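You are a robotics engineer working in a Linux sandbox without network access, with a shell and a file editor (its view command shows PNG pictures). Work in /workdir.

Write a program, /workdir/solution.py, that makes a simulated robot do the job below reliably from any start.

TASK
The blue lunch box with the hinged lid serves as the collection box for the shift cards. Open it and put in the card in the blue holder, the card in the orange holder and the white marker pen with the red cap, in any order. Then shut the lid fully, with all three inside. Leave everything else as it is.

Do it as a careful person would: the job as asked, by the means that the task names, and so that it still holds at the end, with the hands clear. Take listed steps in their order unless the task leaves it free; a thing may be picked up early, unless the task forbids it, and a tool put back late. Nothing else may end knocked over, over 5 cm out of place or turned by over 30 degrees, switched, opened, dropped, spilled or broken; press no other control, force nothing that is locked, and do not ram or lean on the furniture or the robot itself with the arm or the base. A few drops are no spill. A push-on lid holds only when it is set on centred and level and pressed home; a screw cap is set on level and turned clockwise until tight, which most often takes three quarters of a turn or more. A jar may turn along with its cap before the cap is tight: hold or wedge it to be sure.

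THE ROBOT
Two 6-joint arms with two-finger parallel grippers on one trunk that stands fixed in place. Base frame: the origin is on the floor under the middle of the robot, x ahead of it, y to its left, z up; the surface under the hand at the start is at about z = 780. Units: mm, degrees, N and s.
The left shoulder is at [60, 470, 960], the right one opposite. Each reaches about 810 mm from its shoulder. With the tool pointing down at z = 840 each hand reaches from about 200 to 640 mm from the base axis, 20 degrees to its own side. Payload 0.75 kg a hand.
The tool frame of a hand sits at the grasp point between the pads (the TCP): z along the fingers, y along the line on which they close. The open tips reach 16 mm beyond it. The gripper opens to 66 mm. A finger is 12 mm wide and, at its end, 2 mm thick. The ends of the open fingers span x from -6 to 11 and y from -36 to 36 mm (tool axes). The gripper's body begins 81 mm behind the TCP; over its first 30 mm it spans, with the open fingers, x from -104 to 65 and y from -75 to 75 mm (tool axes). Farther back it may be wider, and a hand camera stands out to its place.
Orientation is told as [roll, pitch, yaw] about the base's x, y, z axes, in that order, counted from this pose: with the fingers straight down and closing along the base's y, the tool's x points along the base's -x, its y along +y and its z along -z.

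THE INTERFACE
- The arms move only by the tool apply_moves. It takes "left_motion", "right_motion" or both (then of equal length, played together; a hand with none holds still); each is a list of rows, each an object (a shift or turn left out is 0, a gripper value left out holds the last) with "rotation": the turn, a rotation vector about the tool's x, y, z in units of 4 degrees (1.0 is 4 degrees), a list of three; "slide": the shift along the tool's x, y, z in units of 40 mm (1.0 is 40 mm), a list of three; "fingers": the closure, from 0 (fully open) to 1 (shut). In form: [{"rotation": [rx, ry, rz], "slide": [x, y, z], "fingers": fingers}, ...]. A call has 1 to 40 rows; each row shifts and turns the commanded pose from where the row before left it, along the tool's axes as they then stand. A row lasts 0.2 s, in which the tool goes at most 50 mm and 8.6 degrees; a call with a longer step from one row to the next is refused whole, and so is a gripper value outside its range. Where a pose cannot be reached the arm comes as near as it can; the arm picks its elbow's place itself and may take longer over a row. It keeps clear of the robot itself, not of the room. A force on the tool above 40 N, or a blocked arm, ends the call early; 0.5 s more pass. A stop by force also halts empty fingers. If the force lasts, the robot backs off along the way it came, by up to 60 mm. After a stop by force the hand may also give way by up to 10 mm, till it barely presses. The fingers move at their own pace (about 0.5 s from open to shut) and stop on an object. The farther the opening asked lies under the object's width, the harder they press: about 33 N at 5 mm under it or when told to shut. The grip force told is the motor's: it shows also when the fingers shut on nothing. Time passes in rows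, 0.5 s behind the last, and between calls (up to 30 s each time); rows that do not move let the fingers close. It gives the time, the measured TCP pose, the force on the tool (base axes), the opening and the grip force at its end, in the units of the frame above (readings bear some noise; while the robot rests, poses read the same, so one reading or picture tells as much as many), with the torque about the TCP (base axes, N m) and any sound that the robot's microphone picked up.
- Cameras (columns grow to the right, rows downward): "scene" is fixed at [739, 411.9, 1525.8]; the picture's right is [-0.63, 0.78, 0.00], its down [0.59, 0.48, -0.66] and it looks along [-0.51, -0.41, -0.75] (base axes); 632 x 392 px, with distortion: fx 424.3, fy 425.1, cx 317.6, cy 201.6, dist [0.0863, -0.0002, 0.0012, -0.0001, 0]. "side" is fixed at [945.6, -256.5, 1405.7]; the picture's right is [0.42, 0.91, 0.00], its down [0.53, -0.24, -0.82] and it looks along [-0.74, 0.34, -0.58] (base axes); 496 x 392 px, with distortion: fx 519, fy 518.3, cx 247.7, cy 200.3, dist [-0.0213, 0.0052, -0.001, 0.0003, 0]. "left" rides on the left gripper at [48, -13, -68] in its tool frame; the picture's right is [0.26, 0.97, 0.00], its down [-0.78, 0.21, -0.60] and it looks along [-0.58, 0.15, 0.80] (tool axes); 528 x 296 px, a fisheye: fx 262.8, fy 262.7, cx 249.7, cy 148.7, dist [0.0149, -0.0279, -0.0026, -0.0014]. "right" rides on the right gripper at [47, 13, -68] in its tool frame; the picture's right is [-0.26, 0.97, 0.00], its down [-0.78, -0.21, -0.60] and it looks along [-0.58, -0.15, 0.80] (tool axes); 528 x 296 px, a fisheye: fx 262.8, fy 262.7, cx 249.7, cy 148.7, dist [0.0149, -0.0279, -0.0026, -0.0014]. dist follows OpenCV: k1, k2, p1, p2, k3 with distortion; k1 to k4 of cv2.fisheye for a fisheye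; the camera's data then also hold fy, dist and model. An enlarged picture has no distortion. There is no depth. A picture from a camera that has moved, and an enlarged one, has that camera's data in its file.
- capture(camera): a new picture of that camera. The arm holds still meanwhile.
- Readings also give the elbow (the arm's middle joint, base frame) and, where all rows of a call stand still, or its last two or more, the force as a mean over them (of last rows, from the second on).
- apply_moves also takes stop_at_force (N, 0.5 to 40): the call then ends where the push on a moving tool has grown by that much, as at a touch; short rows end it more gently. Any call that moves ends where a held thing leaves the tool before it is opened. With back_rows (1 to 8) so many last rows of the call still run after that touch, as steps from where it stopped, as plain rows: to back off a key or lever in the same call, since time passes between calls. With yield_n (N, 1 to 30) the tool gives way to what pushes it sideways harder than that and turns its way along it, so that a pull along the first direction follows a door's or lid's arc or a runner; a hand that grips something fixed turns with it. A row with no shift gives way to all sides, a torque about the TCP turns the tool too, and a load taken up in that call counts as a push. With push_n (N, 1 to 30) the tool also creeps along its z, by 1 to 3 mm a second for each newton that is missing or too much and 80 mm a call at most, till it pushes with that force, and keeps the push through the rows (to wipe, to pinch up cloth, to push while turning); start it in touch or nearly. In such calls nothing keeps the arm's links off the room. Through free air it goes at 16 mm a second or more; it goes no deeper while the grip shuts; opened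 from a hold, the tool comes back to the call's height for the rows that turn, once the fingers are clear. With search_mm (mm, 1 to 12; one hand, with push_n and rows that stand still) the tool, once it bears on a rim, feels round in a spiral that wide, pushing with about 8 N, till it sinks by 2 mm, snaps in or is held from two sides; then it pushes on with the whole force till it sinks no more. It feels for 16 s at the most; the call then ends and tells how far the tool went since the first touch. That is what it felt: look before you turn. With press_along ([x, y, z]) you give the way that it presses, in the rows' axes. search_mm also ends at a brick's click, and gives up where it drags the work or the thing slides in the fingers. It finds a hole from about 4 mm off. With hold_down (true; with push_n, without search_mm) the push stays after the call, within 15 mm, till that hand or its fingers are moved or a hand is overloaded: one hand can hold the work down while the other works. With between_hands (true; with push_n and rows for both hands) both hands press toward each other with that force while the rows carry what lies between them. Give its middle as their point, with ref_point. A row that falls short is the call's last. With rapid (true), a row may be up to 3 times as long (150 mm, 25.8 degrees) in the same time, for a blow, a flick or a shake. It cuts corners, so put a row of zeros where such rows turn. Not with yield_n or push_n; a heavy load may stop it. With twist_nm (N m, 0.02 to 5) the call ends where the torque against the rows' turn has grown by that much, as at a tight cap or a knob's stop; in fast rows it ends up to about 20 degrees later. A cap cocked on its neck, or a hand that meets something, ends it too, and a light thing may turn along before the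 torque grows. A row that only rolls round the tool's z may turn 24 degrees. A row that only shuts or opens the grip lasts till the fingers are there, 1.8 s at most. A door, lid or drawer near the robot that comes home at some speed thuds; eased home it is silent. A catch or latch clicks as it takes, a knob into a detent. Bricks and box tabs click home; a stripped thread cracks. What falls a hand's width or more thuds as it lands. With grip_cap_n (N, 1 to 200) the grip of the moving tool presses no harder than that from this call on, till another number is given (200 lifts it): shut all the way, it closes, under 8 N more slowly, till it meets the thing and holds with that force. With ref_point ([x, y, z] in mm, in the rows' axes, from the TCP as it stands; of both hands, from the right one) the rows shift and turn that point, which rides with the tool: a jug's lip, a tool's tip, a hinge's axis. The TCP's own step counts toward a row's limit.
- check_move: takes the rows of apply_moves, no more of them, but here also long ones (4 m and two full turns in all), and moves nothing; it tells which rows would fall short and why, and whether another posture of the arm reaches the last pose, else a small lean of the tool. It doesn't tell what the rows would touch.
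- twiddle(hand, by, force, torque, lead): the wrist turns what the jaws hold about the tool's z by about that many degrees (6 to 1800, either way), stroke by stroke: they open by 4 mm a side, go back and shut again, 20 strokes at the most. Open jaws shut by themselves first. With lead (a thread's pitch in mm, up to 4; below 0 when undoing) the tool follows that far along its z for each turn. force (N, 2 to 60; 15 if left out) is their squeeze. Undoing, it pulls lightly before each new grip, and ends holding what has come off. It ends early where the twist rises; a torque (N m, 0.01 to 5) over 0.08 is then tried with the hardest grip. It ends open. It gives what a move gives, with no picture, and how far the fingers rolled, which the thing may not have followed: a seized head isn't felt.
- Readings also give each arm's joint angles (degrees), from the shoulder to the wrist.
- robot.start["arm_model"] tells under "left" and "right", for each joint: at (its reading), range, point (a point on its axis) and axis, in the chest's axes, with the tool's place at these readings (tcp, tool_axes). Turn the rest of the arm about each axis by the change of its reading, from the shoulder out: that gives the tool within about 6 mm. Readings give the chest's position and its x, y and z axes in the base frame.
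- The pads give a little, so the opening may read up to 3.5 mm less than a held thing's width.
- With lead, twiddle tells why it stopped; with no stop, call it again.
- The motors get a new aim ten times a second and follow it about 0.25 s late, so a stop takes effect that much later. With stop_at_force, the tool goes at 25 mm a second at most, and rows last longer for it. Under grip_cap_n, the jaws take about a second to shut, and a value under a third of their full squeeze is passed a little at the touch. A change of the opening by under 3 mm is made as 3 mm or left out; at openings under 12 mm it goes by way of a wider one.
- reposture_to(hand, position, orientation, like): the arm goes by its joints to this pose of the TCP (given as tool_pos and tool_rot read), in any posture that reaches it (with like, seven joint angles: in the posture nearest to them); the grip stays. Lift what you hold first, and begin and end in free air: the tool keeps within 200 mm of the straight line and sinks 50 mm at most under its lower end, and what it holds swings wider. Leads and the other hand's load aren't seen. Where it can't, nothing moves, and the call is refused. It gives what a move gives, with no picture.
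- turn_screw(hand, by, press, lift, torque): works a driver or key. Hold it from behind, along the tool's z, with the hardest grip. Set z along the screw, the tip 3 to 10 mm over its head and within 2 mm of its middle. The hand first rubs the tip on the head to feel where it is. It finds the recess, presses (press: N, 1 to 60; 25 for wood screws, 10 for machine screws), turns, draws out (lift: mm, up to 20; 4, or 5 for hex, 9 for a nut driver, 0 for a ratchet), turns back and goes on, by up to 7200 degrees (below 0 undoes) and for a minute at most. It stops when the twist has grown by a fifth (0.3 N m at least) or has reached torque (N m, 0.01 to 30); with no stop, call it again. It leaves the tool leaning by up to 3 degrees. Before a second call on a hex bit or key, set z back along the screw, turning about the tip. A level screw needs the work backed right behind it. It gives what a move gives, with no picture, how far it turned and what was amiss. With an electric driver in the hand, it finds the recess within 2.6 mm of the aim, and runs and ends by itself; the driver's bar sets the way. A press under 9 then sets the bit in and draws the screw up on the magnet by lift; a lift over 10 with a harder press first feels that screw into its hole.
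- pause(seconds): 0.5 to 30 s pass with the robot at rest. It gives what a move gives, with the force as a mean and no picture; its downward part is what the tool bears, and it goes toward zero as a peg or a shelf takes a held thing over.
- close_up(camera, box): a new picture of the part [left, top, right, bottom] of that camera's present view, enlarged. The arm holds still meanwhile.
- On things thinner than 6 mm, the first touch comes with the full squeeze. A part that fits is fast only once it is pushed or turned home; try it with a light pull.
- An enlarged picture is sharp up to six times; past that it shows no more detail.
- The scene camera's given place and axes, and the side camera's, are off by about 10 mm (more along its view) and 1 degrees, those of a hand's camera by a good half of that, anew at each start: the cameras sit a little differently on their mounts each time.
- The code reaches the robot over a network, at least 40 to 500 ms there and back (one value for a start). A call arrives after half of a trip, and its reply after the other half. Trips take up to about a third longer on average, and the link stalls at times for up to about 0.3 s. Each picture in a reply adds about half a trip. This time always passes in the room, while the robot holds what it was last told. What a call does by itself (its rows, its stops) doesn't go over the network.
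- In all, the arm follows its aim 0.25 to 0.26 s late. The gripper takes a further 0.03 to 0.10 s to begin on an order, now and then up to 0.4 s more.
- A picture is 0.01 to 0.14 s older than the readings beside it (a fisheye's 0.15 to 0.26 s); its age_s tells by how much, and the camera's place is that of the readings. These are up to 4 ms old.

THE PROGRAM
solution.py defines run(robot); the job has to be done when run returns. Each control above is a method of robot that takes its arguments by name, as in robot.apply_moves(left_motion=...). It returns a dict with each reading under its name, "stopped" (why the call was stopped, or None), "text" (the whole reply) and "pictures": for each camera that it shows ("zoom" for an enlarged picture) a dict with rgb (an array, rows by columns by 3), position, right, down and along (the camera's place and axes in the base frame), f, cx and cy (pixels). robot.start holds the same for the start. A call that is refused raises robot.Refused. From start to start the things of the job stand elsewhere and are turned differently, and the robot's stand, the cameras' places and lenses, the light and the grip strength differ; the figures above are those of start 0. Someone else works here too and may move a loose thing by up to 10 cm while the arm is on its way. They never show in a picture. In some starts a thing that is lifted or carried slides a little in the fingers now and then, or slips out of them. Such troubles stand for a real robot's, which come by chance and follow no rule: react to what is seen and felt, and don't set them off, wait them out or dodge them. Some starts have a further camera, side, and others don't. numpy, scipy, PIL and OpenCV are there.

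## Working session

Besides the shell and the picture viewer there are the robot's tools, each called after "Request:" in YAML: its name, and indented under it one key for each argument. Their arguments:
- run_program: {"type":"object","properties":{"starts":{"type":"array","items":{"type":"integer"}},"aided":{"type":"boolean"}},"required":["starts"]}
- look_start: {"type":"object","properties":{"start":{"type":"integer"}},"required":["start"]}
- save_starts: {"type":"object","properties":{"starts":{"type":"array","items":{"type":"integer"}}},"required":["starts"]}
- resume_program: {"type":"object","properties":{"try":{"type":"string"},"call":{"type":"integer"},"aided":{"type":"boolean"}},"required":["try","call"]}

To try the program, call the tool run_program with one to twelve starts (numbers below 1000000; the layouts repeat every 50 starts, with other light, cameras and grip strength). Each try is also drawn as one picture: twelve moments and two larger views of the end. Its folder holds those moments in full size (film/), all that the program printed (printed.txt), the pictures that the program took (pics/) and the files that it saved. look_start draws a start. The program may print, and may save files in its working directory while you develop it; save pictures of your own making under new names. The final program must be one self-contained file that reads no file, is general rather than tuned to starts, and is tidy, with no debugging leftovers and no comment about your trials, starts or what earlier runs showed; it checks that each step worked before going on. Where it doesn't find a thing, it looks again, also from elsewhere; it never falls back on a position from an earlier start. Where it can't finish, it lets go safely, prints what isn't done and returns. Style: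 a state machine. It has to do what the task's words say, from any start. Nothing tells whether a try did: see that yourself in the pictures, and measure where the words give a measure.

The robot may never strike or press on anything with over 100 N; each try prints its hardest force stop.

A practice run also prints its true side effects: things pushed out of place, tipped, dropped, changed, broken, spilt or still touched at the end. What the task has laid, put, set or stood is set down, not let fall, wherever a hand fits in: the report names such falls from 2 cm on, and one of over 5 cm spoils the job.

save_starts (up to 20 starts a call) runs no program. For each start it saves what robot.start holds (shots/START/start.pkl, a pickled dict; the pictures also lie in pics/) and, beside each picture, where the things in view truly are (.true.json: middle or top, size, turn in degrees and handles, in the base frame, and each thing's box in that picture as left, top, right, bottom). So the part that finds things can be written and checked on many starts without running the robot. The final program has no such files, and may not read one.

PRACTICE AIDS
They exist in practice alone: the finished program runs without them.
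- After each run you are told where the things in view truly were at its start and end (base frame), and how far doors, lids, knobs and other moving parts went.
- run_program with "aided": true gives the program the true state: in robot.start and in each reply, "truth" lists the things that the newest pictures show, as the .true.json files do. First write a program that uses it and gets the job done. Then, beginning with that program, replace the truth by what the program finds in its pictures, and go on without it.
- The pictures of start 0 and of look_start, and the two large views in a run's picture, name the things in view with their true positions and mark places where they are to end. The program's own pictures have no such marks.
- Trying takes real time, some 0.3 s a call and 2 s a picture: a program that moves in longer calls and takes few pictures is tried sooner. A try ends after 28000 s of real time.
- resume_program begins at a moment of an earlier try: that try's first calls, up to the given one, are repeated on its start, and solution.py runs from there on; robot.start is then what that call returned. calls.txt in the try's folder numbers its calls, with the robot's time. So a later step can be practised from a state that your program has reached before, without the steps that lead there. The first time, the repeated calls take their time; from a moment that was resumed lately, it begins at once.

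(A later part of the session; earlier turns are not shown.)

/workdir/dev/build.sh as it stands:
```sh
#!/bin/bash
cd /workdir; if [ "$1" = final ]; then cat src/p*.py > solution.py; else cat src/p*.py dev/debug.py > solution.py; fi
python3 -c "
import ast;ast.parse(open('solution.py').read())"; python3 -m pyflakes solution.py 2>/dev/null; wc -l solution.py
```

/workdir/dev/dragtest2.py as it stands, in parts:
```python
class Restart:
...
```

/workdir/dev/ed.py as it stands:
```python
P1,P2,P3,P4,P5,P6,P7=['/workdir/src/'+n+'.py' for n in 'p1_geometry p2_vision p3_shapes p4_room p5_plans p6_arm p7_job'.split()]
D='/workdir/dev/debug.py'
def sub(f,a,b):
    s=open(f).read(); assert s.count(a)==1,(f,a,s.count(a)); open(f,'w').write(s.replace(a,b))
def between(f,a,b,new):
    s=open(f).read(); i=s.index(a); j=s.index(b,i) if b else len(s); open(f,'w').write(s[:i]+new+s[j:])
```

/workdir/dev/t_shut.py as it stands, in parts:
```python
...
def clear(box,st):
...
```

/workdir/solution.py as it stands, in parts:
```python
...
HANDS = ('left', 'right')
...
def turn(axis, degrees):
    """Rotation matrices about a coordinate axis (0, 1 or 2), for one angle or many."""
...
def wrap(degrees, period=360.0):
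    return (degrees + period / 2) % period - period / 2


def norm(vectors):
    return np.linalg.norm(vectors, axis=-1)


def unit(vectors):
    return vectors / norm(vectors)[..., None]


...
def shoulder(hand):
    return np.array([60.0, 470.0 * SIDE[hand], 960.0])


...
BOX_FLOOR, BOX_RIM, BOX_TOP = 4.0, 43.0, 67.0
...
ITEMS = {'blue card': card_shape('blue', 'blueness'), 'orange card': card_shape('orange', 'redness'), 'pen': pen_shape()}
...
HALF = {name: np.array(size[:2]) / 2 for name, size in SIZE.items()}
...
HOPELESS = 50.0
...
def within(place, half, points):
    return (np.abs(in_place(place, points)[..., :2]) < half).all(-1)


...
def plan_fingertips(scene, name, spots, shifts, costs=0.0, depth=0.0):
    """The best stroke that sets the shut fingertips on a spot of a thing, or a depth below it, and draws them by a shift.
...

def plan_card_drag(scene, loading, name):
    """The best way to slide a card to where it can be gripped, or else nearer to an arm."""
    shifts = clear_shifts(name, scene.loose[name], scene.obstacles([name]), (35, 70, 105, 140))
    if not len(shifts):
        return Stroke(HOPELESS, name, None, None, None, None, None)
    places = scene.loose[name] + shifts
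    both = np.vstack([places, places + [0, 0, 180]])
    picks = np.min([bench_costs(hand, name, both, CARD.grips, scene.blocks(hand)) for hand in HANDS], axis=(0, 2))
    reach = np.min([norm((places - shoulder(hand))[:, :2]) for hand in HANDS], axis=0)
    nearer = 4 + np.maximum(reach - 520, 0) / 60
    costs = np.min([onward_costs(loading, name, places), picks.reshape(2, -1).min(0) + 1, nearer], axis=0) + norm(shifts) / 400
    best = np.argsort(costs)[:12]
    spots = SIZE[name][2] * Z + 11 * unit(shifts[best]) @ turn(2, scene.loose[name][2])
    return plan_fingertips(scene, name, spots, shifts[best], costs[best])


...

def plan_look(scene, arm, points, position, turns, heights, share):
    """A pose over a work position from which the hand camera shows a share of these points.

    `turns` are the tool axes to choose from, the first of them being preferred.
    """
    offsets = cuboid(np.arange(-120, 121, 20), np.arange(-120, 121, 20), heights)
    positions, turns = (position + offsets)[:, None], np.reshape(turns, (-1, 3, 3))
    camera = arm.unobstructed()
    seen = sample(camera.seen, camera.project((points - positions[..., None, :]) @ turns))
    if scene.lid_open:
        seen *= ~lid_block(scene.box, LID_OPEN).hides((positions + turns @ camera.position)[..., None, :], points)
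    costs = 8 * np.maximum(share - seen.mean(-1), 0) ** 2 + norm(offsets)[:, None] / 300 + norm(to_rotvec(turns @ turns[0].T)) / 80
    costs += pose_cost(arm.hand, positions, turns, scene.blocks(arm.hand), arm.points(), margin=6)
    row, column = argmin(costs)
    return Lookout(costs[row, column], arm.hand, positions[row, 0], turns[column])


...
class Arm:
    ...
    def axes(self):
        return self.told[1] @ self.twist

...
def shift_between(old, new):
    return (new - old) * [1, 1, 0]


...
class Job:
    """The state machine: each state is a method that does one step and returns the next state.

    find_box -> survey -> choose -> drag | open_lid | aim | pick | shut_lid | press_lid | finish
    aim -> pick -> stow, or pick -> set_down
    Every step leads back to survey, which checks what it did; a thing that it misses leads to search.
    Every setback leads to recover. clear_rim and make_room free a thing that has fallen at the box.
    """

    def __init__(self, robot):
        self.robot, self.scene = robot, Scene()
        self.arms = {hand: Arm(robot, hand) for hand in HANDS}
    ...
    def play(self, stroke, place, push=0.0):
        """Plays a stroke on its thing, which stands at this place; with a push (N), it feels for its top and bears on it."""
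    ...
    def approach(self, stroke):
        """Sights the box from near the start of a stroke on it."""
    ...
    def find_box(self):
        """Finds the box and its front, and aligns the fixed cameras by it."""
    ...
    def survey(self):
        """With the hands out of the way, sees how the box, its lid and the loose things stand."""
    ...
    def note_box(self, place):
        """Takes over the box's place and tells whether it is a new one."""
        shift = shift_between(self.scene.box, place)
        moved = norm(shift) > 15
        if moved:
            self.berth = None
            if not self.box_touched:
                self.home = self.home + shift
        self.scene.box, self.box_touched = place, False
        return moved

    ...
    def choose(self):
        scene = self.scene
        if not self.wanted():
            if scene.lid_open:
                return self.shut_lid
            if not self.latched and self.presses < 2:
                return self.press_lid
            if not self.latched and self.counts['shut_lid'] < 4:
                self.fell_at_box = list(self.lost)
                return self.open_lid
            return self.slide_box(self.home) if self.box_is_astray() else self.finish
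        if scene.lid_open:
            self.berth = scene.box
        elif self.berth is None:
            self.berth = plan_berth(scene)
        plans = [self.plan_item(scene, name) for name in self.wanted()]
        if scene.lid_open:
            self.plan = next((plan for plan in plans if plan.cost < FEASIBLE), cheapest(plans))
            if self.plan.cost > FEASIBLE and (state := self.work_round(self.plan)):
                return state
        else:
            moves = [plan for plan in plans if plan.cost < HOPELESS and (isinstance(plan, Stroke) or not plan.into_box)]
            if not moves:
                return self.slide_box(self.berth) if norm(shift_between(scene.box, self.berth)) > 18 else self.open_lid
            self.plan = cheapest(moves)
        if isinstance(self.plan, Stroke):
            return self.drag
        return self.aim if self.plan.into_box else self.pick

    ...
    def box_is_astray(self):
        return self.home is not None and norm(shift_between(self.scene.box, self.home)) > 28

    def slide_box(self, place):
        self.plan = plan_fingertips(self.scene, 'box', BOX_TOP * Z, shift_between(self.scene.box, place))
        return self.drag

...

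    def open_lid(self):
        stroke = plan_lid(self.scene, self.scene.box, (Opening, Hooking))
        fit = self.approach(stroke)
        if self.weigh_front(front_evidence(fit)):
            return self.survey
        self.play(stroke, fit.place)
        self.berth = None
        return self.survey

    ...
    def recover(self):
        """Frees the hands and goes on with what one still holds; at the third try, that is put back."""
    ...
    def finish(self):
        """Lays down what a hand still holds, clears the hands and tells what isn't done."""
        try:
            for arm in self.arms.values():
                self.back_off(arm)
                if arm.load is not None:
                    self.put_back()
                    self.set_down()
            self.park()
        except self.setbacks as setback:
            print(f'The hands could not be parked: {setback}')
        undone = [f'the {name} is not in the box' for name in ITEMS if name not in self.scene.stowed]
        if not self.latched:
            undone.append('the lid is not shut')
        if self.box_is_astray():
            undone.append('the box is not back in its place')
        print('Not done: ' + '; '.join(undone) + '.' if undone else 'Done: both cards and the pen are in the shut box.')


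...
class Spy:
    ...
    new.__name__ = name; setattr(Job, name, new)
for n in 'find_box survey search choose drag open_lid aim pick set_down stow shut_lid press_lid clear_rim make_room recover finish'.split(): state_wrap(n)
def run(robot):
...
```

```bash
cd /workdir && python3 - <<'E'
import sys; sys.path.insert(0,'dev')
from ed import *
sub(P5,'''def plan_look(scene''','''def plan_swivel(scene, goal):
    """The best stroke that turns the shut box towards a place's yaw: a push on a long wall, near its end."""
    angle, sides = np.clip(wrap(goal[2] - scene.box[2], 180), -30, 30), np.array([[1], [-1]])
    spots = sides * [HALF['box'][0] + 30, 70 * np.sign(angle), 0] + BOX_RIM * Z
    inward = -sides * (turn(2, scene.box[2] + angle / 2) @ X)
    boxes = scene.box + 1.2 * abs(angle) * inward + angle * Z
    crowded = np.array([within(box, HALF['box'], scene.covered).any() for box in boxes])
    return plan_fingertips(scene, 'box', spots, (14 + 2.4 * abs(angle)) * inward, 2 * crowded + norm((boxes - goal)[:, :2]) / 200)


def plan_look(scene''')
sub(P7,'''            return self.slide_box(self.home) if self.box_is_astray() else self.finish
''','''            if self.box_is_turned() and self.counts['turn_box'] < 4:
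                return self.turn_box
            return self.slide_box(self.home) if self.box_is_astray() else self.finish
''')
sub(P7,'''    def slide_box(self, place):''','''    def box_is_turned(self):
        return self.home is not None and abs(wrap(self.scene.box[2] - self.home[2], 180)) > 18

    def slide_box(self, place):''')
sub(P7,'''    def open_lid(self):''','''    def turn_box(self):
        stroke = plan_swivel(self.scene, self.home)
        self.play(stroke, self.approach(stroke).place)
        return self.survey

    def open_lid(self):''')
sub(P7,"        if self.box_is_astray():\n","        if self.box_is_astray() or self.box_is_turned():\n")
sub(P7,'''        shift = shift_between(self.scene.box, place)
        moved = norm(shift) > 15
''','''        moved = norm(shift_between(self.scene.box, place)) > 15
''')
sub(P7,"self.home = self.home + shift\n","self.home = self.home + place - self.scene.box\n")
sub(P7,"find_box -> survey -> choose -> drag | open_lid | aim | pick | shut_lid | press_lid | finish","find_box -> survey -> choose -> drag | open_lid | aim | pick | shut_lid | press_lid | turn_box | finish")
sub(D,"find_box survey search choose drag open_lid","find_box survey search choose drag turn_box open_lid")
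E
sed '/^def run(robot):/,$d' dev/dragtest2.py > dev/swtest.py; cat >> dev/swtest.py <<'E'
def run(robot):
    j = Job(Spy(Restart(robot)))
    j.find_box(); j.scene.stowed = {n: np.zeros(3) for n in ITEMS}; j.survey()
    home = j.home.copy()
    for d in (30, -30, -30, -30, -22, 22, 30, 30):
        before = TR['box'].copy(); j.home = np.array([home[0], home[1], j.scene.box[2] + d])
        st = plan_swivel(j.scene, j.home)
        try: j.turn_box()
        except Setback as e: print('setback', e); j.recover()
        j.survey()
        print('aim', d, st.hand, '%.1f' % st.cost, 'from', before, 'got', TR['box'] - before, 'lid', TR['lid'], 'lean', st.axes[2][:, 2].round(2).tolist(), 'dir', unit(st.positions[3] - st.positions[2]).round(2).tolist())
    j.home = np.array([522., -32, j.scene.box[2] - 40]); j.counts.clear()
    state = j.survey
    while state is not None:
        j.counts[state.__name__] += 1
        try: state = state()
        except Setback as e: print('setback', e); state = j.recover
    print(j.home, TR['box'], dict(j.counts))
E
dev/build.sh; cat dev/swtest.py >> solution.py
```

```text
2111 solution.py
```

Request:
resume_program:
  try: "038_start44"
  call: 288
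  aided: true

```text
start 44: the program did not end by itself; ended at 15229 s after 12993 calls; force stops 0; side effects: lunch box was pushed out of place; picture: runs/043_start44/film.png
truly, at the start (base frame, mm): second lunch box lid middle [533.0, -24.0, 847.0], turned to -0.0 degrees (shut 0.0, open 105.0); shift card holder middle [394.0, 139.0, 783.0], turned 108.0 degrees; shift card holder middle [477.0, -209.0, 783.0], turned 36.0 degrees; marker pen middle [365.0, -28.0, 789.0], turned -123.0 degrees; steel hob knob middle [349.0, -342.0, 792.0], turned 176.0 degrees; height gauge plunger middle [650.0, -260.0, 1004.0], slid to -0.0 (shut 0.0, open 60.0); height gauge set key middle [650.0, -231.0, 977.0], slid to -0.0 (shut 0.0, open 5.0); steel hob knob middle [401.0, -341.0, 792.0], turned -180.0 degrees; steel hob knob middle [448.0, -342.0, 792.0], turned -177.0 degrees; lunch box middle [530.0, -24.0, 801.0], turned 97.0 degrees; 20 mm gauge block middle [515.0, -300.0, 790.0], turned -176.0 degrees
truly, at the end (base frame, mm): second lunch box lid middle [646.0, 10.0, 847.0], turned to -0.0 degrees (shut 0.0, open 105.0); steel hob knob middle [349.0, -342.0, 792.0], turned 176.0 degrees; steel hob knob middle [401.0, -341.0, 792.0], turned -180.0 degrees; steel hob knob middle [448.0, -342.0, 792.0], turned -177.0 degrees
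truly, parts that move: second lunch box lid turns from 0 (shut) to 105 (open) degrees: -0 at the start, -0 to -0 on the way, -0 at the end; height gauge plunger slides from 0 (shut) to 60 (open) mm: -0 at the start, -0 to -0 on the way, -0 at the end; height gauge set key slides from 0 (shut) to 5 (open) mm: -0 at the start, -0 to -0 on the way, -0 at the end; main bench right drawer slides from 0 (shut) to 320 (open) mm: 0 at the start, 0 to 0 on the way, 0 at the end
ach
setback the box is out of reach
setback the box is out of reach
setback the box is out of reach
setback the box is out of reach
setback the box is out of reach
setback the box is out of reach
setback the box is out of reach
setback the box is out of reach
setback the box is out of reach
setback the box is out of reach
setback the box is out of reach
setback the box is out of reach
setback the box is out of reach
setback the box is out of reach
setback the box is out of reach
setback the box is out of reach
setback the box is out of reach
setback the box is out of reach
setback the box is out of reach
setback the box is out of reach
setback the box is out of reach
setback the box is out of reach
setback the box is out of reach
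setback the box is out of reach
setback the box is out of reach
setback the box is out of reach
setback the box is out of reach
setback the box is out of reach
setback the box is out of reach
setback the box is out of reach
setback the box is out of reach
setback the box is out of reach
setback the box is out of reach
setback the box is out of reach
setback the box is out of reach
setback the box is out of reach
setback the box is out of reach
setback the box is out of reach
setback the box is out of reach
setback the box is out of reach
setback the box is out of reach
setback the box is out of reach
setback the box is out of reach
setback the box is out of reach
setback the box is out of reach
setback the box is out of reach
setback the box is out of reach
setback the box is out of reach
setback the box is out of reach
setback the box is out of reach
setback the box is out of reach
setback the box is out of reach
setback the box is out of reach
setback the box is out of reach
setback the box is out of reach
setback the box is out of reach
setback the box is out of reach
setback the box is out of reach
setback the box is out of reach
setback the box is out of reach
setback the box is out of reach
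setback the box is out of reach
setback the box is out of reach
setback the box is out of reach
setback the box is out of reach
setback the box is out of reach
setback the box is out of reach
setback the box is out of reach
setback the box is out of reach
setback the box is out of reach
setback the box is out of reach
setback the box is out of reach
setback the box is out of reach
setback the box is out of reach
setback the box is out of reach
setback the box is out of reach
setback the box is out of reach
setback the box is out of reach
```

```bash
cd /workdir && grep -v "out of reach" runs/043_start44/printed.txt | cut -c1-220 | head -30; du -sh runs/043_start44; df -h /workdir | tail -1; head -c 30000 runs/043_start44/log.txt | grep -E "^\[.*(turn_box|drag|recover)| = |EXC|STOPPED" | sed -E 's/ +/ /g' | cut -c1-110 | head -50
```

```text
aim 30 left 0.2 from [431.3  50.5   6.9] got [-42.7 -28.7  17.9] lid -0.0 lean [-0.0, -0.31, -0.95] dir [-0.93, -0.38, 0.0]
aim -30 left 0.1 from [388.6  21.8  24.8] got [ 52.4  -7.7 -19.1] lid -0.0 lean [0.0, 0.0, -1.0] dir [0.99, 0.17, 0.0]
aim -30 left 0.4 from [441.   14.1   5.7] got [ 44.6 -24.7 -18.4] lid -0.0 lean [-0.0, -0.31, -0.95] dir [0.99, -0.16, 0.0]
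aim -30 right 0.4 from [485.6 -10.6 -12.7] got [-41.8  47.  -24.2] lid -0.0 lean [0.27, 0.15, -0.95] dir [-0.89, 0.46, 0.0]
aim -22 right 0.1 from [443.8  36.4 -36.9] got [-13.3  44.4 -18.3] lid -0.0 lean [0.31, -0.0, -0.95] dir [-0.67, 0.74, 0.0]
aim 22 left 0.1 from [430.5  80.8 -55.2] got [ 37.5 -16.9  14.7] lid -0.0 lean [0.0, 0.0, -1.0] dir [0.72, -0.7, 0.0]
aim 30 left 0.4 from [468.   63.9 -40.5] got [ 49.7 -14.   16.3] lid -0.0 lean [-0.0, -0.31, -0.95] dir [0.9, -0.43, 0.0]
aim 30 left 0.8 from [517.6  49.9 -24.3] got [49.7 -9.2 15.1] lid -0.0 lean [0.46, -0.26, -0.85] dir [0.99, -0.16, 0.0]
1.9G	runs/043_start44
/dev/vda        252G  7.0G   75G   9% /
 = shut -0.0 box [423.1 42.4 7.1] [-8.2 -8.1 0.2] home [423.1 42.4 7.1] front 0.45 {} []
 = shut -0.0 box [423.2 42.4 7. ] [-8.1 -8.1 0.1] home [423.1 42.4 7.1] front 0.45 {} ['blue card', 'orange ca
[12 44s] turn_box
 = shut -0.0 box [380.8 13.3 24.7] [-7.8 -8.5 -0.1] home [423.1 42.4 37. ] front 0.45 {} ['blue card', 'orange
[28 78s] turn_box
 = shut -0.0 box [432.5 6.6 5.7] [-8.5 -7.5 0. ] home [423.1 42.4 -5.3] front 0.45 {} ['blue card', 'orange ca
[43 112s] turn_box
 = shut -0.0 box [476.8 -18.1 -12.4] [-8.8 -7.5 0.3] home [423.1 42.4 -24.3] front 0.45 {} ['blue card', 'oran
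[58 146s] turn_box
 = shut -0.0 box [435.7 28.9 -36.7] [-8.1 -7.5 0.2] home [423.1 42.4 -42.4] front 0.45 {} ['blue card', 'orang
[78 186s] turn_box
 = shut -0.0 box [421.9 73. -55.3] [-8.6 -7.8 -0.1] home [423.1 42.4 -58.7] front 0.45 {} ['blue card', 'orang
[94 220s] turn_box
 = shut -0.0 box [459.7 55.6 -40.4] [-8.3 -8.3 0.2] home [423.1 42.4 -33.3] front 0.45 {} ['blue card', 'orang
[110 254s] turn_box
 = shut -0.0 box [509.2 41.9 -24.4] [-8.4 -8. -0.1] home [423.1 42.4 -10.4] front 0.45 {} ['blue card', 'orang
[126 293s] turn_box
 = shut -0.0 box [558.5 32.4 -9.4] [-8.8 -8.3 -0.2] home [423.1 42.4 5.6] front 0.45 {} ['blue card', 'orange 
 = shut -0.0 box [558.5 32.4 -9.4] [-8.8 -8.3 -0.2] home [522. -32. -49.4] front 0.45 {} ['blue card', 'orange
[146 341s] turn_box
 = shut -0.0 box [606.3 20.1 -28.7] [-9.2 -7.8 -0.1] home [522. -32. -49.4] front 0.45 {} ['blue card', 'orang
[161 380s] turn_box
 = shut -0.0 box [635.6 4.2 -45.5] [-9.1 -8.4 -0.1] home [522. -32. -49.4] front 0.45 {} ['blue card', 'orange
[177 423s] drag box left 50.0 
 EXC Setback('the box is out of reach')
[177 423s] recover
 = shut -0.0 box [635.6 4.2 -45.5] [-9.1 -8.4 -0.1] home [522. -32. -49.4] front 0.45 {} ['blue card', 'orange
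[181 431s] drag box left 50.0 
 EXC Setback('the box is out of reach')
[181 431s] recover
 = shut -0.0 box [635.6 4.2 -45.5] [-9.1 -8.4 -0.1] home [522. -32. -49.4] front 0.45 {} ['blue card', 'orange
[185 440s] drag box left 50.0 
 EXC Setback('the box is out of reach')
[185 440s] recover
 = shut -0.0 box [635.6 4.2 -45.5] [-9.1 -8.4 -0.1] home [522. -32. -49.4] front 0.45 {} ['blue card', 'orange
[189 448s] drag box left 50.0 
 EXC Setback('the box is out of reach')
[189 448s] recover
 = shut -0.0 box [635.6 4.2 -45.5] [-9.1 -8.4 -0.1] home [522. -32. -49.4] front 0.45 {} ['blue card', 'orange
[193 456s] drag box left 50.0 
 EXC Setback('the box is out of reach')
[193 456s] recover
 = shut -0.0 box [635.6 4.2 -45.5] [-9.1 -8.4 -0.1] home [522. -32. -49.4] front 0.45 {} ['blue card', 'orange
[197 465s] drag box left 50.0 
 EXC Setback('the box is out of reach')
[197 465s] recover
 = shut -0.0 box [635.6 4.2 -45.5] [-9.1 -8.4 -0.1] home [522. -32. -49.4] front 0.45 {} ['blue card', 'orange
[201 473s] drag box left 50.0 
 EXC Setback('the box is out of reach')
[201 473s] recover
```

```bash
cd /workdir && rm -rf runs/043_start44/pics && python3 - <<'E'
import sys; sys.path.insert(0,'dev')
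from ed import *
between(P5,'def plan_swivel','def plan_look(scene','''def plan_swivel(scene, goal):
    """The best stroke that turns the shut box towards a place's yaw, and leaves it in reach: a push near a corner."""
    angle, sides = np.clip(wrap(goal[2] - scene.box[2], 180), -30, 30), np.array([[1], [-1]])
    spots = sides * [HALF['box'][0] + 30, 70 * np.sign(angle), 0] + BOX_RIM * Z
    inward = -sides * (turn(2, scene.box[2] + angle / 2) @ X)
    boxes = scene.box + 1.7 * abs(angle) * inward + 0.7 * angle * Z
    crowded = np.array([within(box, HALF['box'], scene.covered).any() for box in boxes])
    costs = HOPELESS * (reach_of(boxes) > 680) + 2 * crowded + norm((boxes - goal)[:, :2]) / 200
    return plan_fingertips(scene, 'box', spots, (14 + 2.4 * abs(angle)) * inward, costs)


''')
sub(P5,'''    reach = np.min([norm((places - shoulder(hand))[:, :2]) for hand in HANDS], axis=0)
    nearer = 4 + np.maximum(reach - 520, 0) / 60
''','''    nearer = 4 + np.maximum(reach_of(places) - 520, 0) / 60
''')
sub(P5,'''def plan_card_drag(''','''def reach_of(places):
    """How far these places lie from the nearer shoulder."""
    return np.min([norm((places - shoulder(hand))[:, :2]) for hand in HANDS], axis=0)


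def plan_card_drag(''')
E
sed '/^def run(robot):/,$d' dev/dragtest2.py > dev/swtest.py; cat >> dev/swtest.py <<'E'
def run(robot):
    spy = Spy(Restart(robot)); j = Job(spy)
    j.find_box(); j.scene.stowed = {n: np.zeros(3) for n in ITEMS}; j.survey()
    j.find_box = j.survey
    for d in (35, -35, -35, 35):
        j.home = np.array([522., -32, j.scene.box[2] + d]); j.counts.clear()
        j.run()
        print('home', j.home, 'believed', j.scene.box, 'true', TR['box'], dict(j.counts), 'calls', spy.n)
E
dev/build.sh; cat dev/swtest.py >> solution.py; sed -n '/    def run(self):/,/state = self.recover/p' src/p7_job.py
```

```text
2116 solution.py
    def run(self):
        state = self.find_box
        while state is not None:
            name = state.__name__
            self.counts[name] += 1
            if self.counts[name] > LIMITS.get(name, np.inf):
                print(f'Giving up: too many tries at {name}.')
                state = self.finish
                continue
            try:
                state = state()
            except self.setbacks as setback:
                print(f'Setback in {name}: {setback}')
                state = self.recover
```

Request:
resume_program:
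  try: "038_start44"
  call: 288
  aided: true

```text
start 44: the program ran to its end; ended at 1489 s after 237 calls; force stops 0; side effects: none; picture: runs/044_start44/film.png
truly, at the start (base frame, mm): second lunch box lid middle [533.0, -24.0, 847.0], turned to -0.0 degrees (shut 0.0, open 105.0); shift card holder middle [394.0, 139.0, 783.0], turned 108.0 degrees; shift card holder middle [477.0, -209.0, 783.0], turned 36.0 degrees; marker pen middle [365.0, -28.0, 789.0], turned -123.0 degrees; steel hob knob middle [349.0, -342.0, 792.0], turned 176.0 degrees; height gauge plunger middle [650.0, -260.0, 1004.0], slid to -0.0 (shut 0.0, open 60.0); height gauge set key middle [650.0, -231.0, 977.0], slid to -0.0 (shut 0.0, open 5.0); steel hob knob middle [401.0, -341.0, 792.0], turned -180.0 degrees; steel hob knob middle [448.0, -342.0, 792.0], turned -177.0 degrees; lunch box middle [530.0, -24.0, 801.0], turned 97.0 degrees; 20 mm gauge block middle [515.0, -300.0, 790.0], turned -176.0 degrees
truly, at the end (base frame, mm): second lunch box lid middle [543.0, -13.0, 847.0], turned to -0.0 degrees (shut 0.0, open 105.0); lunch box top [541.0, -14.0, 784.0], turned 104.0 degrees; steel hob knob middle [349.0, -342.0, 792.0], turned 176.0 degrees; steel hob knob middle [401.0, -341.0, 792.0], turned -180.0 degrees; steel hob knob middle [448.0, -342.0, 792.0], turned -177.0 degrees
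truly, parts that move: second lunch box lid turns from 0 (shut) to 105 (open) degrees: -0 at the start, -0 to 105 on the way, -0 at the end; height gauge plunger slides from 0 (shut) to 60 (open) mm: -0 at the start, -0 to -0 on the way, -0 at the end; height gauge set key slides from 0 (shut) to 5 (open) mm: -0 at the start, -0 to -0 on the way, -0 at the end; main bench right drawer slides from 0 (shut) to 320 (open) mm: 0 at the start, 0 to 0 on the way, 0 at the end
Done: both cards and the pen are in the shut box.
home [522. -32.  42.] believed [521.6 -34.5  36. ] true [529.5 -27.1  36.1] {'survey': 5, 'choose': 5, 'turn_box': 2, 'drag': 2, 'finish': 1} calls 87
Done: both cards and the pen are in the shut box.
home [522. -32.   1.] believed [530.4 -21.   10.4] true [538.6 -13.2  10.4] {'survey': 4, 'choose': 4, 'turn_box': 2, 'drag': 1, 'finish': 1} calls 148
Done: both cards and the pen are in the shut box.
home [522.  -32.  -24.6] believed [529.5 -27.5  -7.8] true [537.3 -20.9  -8. ] {'survey': 3, 'choose': 3, 'turn_box': 1, 'drag': 1, 'finish': 1} calls 190
Done: both cards and the pen are in the shut box.
home [522.  -32.   27.2] believed [532.6 -20.8  13.7] true [540.9 -13.   13.9] {'survey': 3, 'choose': 3, 'turn_box': 1, 'drag': 1, 'finish': 1} calls 232
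```

```bash
cd /workdir && dev/build.sh final && diff tmp/final_038.py solution.py; md5sum solution.py; ls runs | sed 's/.*start//' | sort -n | uniq | tr '\n' ' '
```

```text
2008 solution.py
1049c1049
< DRAG_DEPTH, DRAG_LOSS = 7.0, 11.0
---
> DRAG_LOSS = 11.0
1052,1053c1052,1053
< def plan_fingertips(scene, name, spots, shifts, depth, costs):
<     """The best stroke that presses the shut fingertips on a spot of a thing and draws it along by a shift.
---
> def plan_fingertips(scene, name, spots, shifts, costs=0.0, depth=0.0):
>     """The best stroke that sets the shut fingertips on a spot of a thing, or a depth below it, and draws them by a shift.
1082a1083,1087
> def reach_of(places):
>     """How far these places lie from the nearer shoulder."""
>     return np.min([norm((places - shoulder(hand))[:, :2]) for hand in HANDS], axis=0)
> 
> 
1091,1092c1096
<     reach = np.min([norm((places - shoulder(hand))[:, :2]) for hand in HANDS], axis=0)
<     nearer = 4 + np.maximum(reach - 520, 0) / 60
---
>     nearer = 4 + np.maximum(reach_of(places) - 520, 0) / 60
1096c1100
<     return plan_fingertips(scene, name, spots, shifts[best], DRAG_DEPTH, costs[best])
---
>     return plan_fingertips(scene, name, spots, shifts[best], costs[best])
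1121a1126,1136
> def plan_swivel(scene, goal):
>     """The best stroke that turns the shut box towards a place's yaw, and leaves it in reach: a push near a corner."""
>     angle, sides = np.clip(wrap(goal[2] - scene.box[2], 180), -30, 30), np.array([[1], [-1]])
>     spots = sides * [HALF['box'][0] + 30, 70 * np.sign(angle), 0] + BOX_RIM * Z
>     inward = -sides * (turn(2, scene.box[2] + angle / 2) @ X)
>     boxes = scene.box + 1.7 * abs(angle) * inward + 0.7 * angle * Z
>     crowded = np.array([within(box, HALF['box'], scene.covered).any() for box in boxes])
>     costs = HOPELESS * (reach_of(boxes) > 680) + 2 * crowded + norm((boxes - goal)[:, :2]) / 200
>     return plan_fingertips(scene, 'box', spots, (14 + 2.4 * abs(angle)) * inward, costs)
> 
> 
1179a1195,1199
> def press_depth(hand, positions, push):
>     """How far under a surface the soft arm must be told to go, to bear on it with about this push (N)."""
>     return np.minimum(5 + push * (norm((positions - shoulder(hand))[:, :2]) / 460) ** 2, 22)
> 
> 
1378c1398
<     find_box -> survey -> choose -> drag | open_lid | aim | pick | shut_lid | press_lid | finish
---
>     find_box -> survey -> choose -> drag | open_lid | aim | pick | shut_lid | press_lid | turn_box | finish
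1492,1493c1512,1513
<     def play(self, stroke, place, bearing=0.0):
<         """Plays a stroke on its thing, which stands at this place; with a bearing, it first feels for its top."""
---
>     def play(self, stroke, place, push=0.0):
>         """Plays a stroke on its thing, which stands at this place; with a push (N), it feels for its top and bears on it."""
1504,1505c1524,1527
<         if bearing:
<             arm.touch_down(positions[2] + bearing * Z, axes[2], bearing)
---
>         if push:
>             depths = press_depth(stroke.hand, positions[2:-1], push)
>             arm.touch_down(positions[2], axes[2], depths[0])
>             positions[2:-1, 2] -= depths
1623,1624c1645
<         shift = shift_between(self.scene.box, place)
<         moved = norm(shift) > 15
---
>         moved = norm(shift_between(self.scene.box, place)) > 15
1628c1649
<                 self.home = self.home + shift
---
>                 self.home = self.home + place - self.scene.box
1706,1708c1727,1729
<             if norm(shift_between(scene.box, self.home)) > 28:
<                 return self.slide_box(self.home)
<             return self.finish
---
>             if self.box_is_turned() and self.counts['turn_box'] < 4:
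>                 return self.turn_box
>             return self.slide_box(self.home) if self.box_is_astray() else self.finish
1756a1778,1783
>     def box_is_astray(self):
>         return self.home is not None and norm(shift_between(self.scene.box, self.home)) > 28
> 
>     def box_is_turned(self):
>         return self.home is not None and abs(wrap(self.scene.box[2] - self.home[2], 180)) > 18
> 
1758,1759c1785
<         spots = cuboid((0,), (0,), (BOX_TOP,))
<         self.plan = plan_fingertips(self.scene, 'box', spots, shift_between(self.scene.box, place), DRAG_DEPTH, 0)
---
>         self.plan = plan_fingertips(self.scene, 'box', BOX_TOP * Z, shift_between(self.scene.box, place))
1768c1794
<             self.play(stroke, self.approach(stroke).place, DRAG_DEPTH)
---
>             self.play(stroke, self.approach(stroke).place, push=9)
1771c1797
<             self.play(stroke, self.scene.loose[stroke.name], DRAG_DEPTH)
---
>             self.play(stroke, self.scene.loose[stroke.name], push=1.3)
1774a1801,1805
>     def turn_box(self):
>         stroke = plan_swivel(self.scene, self.home)
>         self.play(stroke, self.approach(stroke).place)
>         return self.survey
> 
1903,1904c1934,1935
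<         stroke = plan_fingertips(self.scene, 'box', spots, np.zeros(3), 10 + 3 * self.presses, norm(spots - spots[0]) / 100)
<         self.play(stroke, self.approach(stroke).place)
---
>         stroke = plan_fingertips(self.scene, 'box', spots, np.zeros(3), norm(spots - spots[0]) / 100)
>         self.play(stroke, self.approach(stroke).place, push=4 + 3 * self.presses)
1917c1948
<             stroke = plan_fingertips(scene, 'box', spot + start * inward, length * turn(2, scene.box[2]) @ inward, depth, 0)
---
>             stroke = plan_fingertips(scene, 'box', spot + start * inward, length * turn(2, scene.box[2]) @ inward, depth=depth)
1970a2002,2003
>         if self.box_is_astray() or self.box_is_turned():
>             undone.append('the box is not back in its place')
14f86b4146d860dfc9a5fedba968f505  solution.py
0 1 2 3 4 5 6 7 8 9 10 11 12 13 16 17 18 20 21 24 26 27 30 31 33 34 36 39 40 41 42 43 44 45 46 47 48 49 50 51 55 64 65 69 72 78 85 88 100 101 102 103 104 106 108 109 119 120 123 125 129 132 137 150 155 157 160 161 162 163 164 165 166 167 168 169 171 172 173 174 175 176 177 178 179 180 181 182 183 184 185 186 187 188 189 
```

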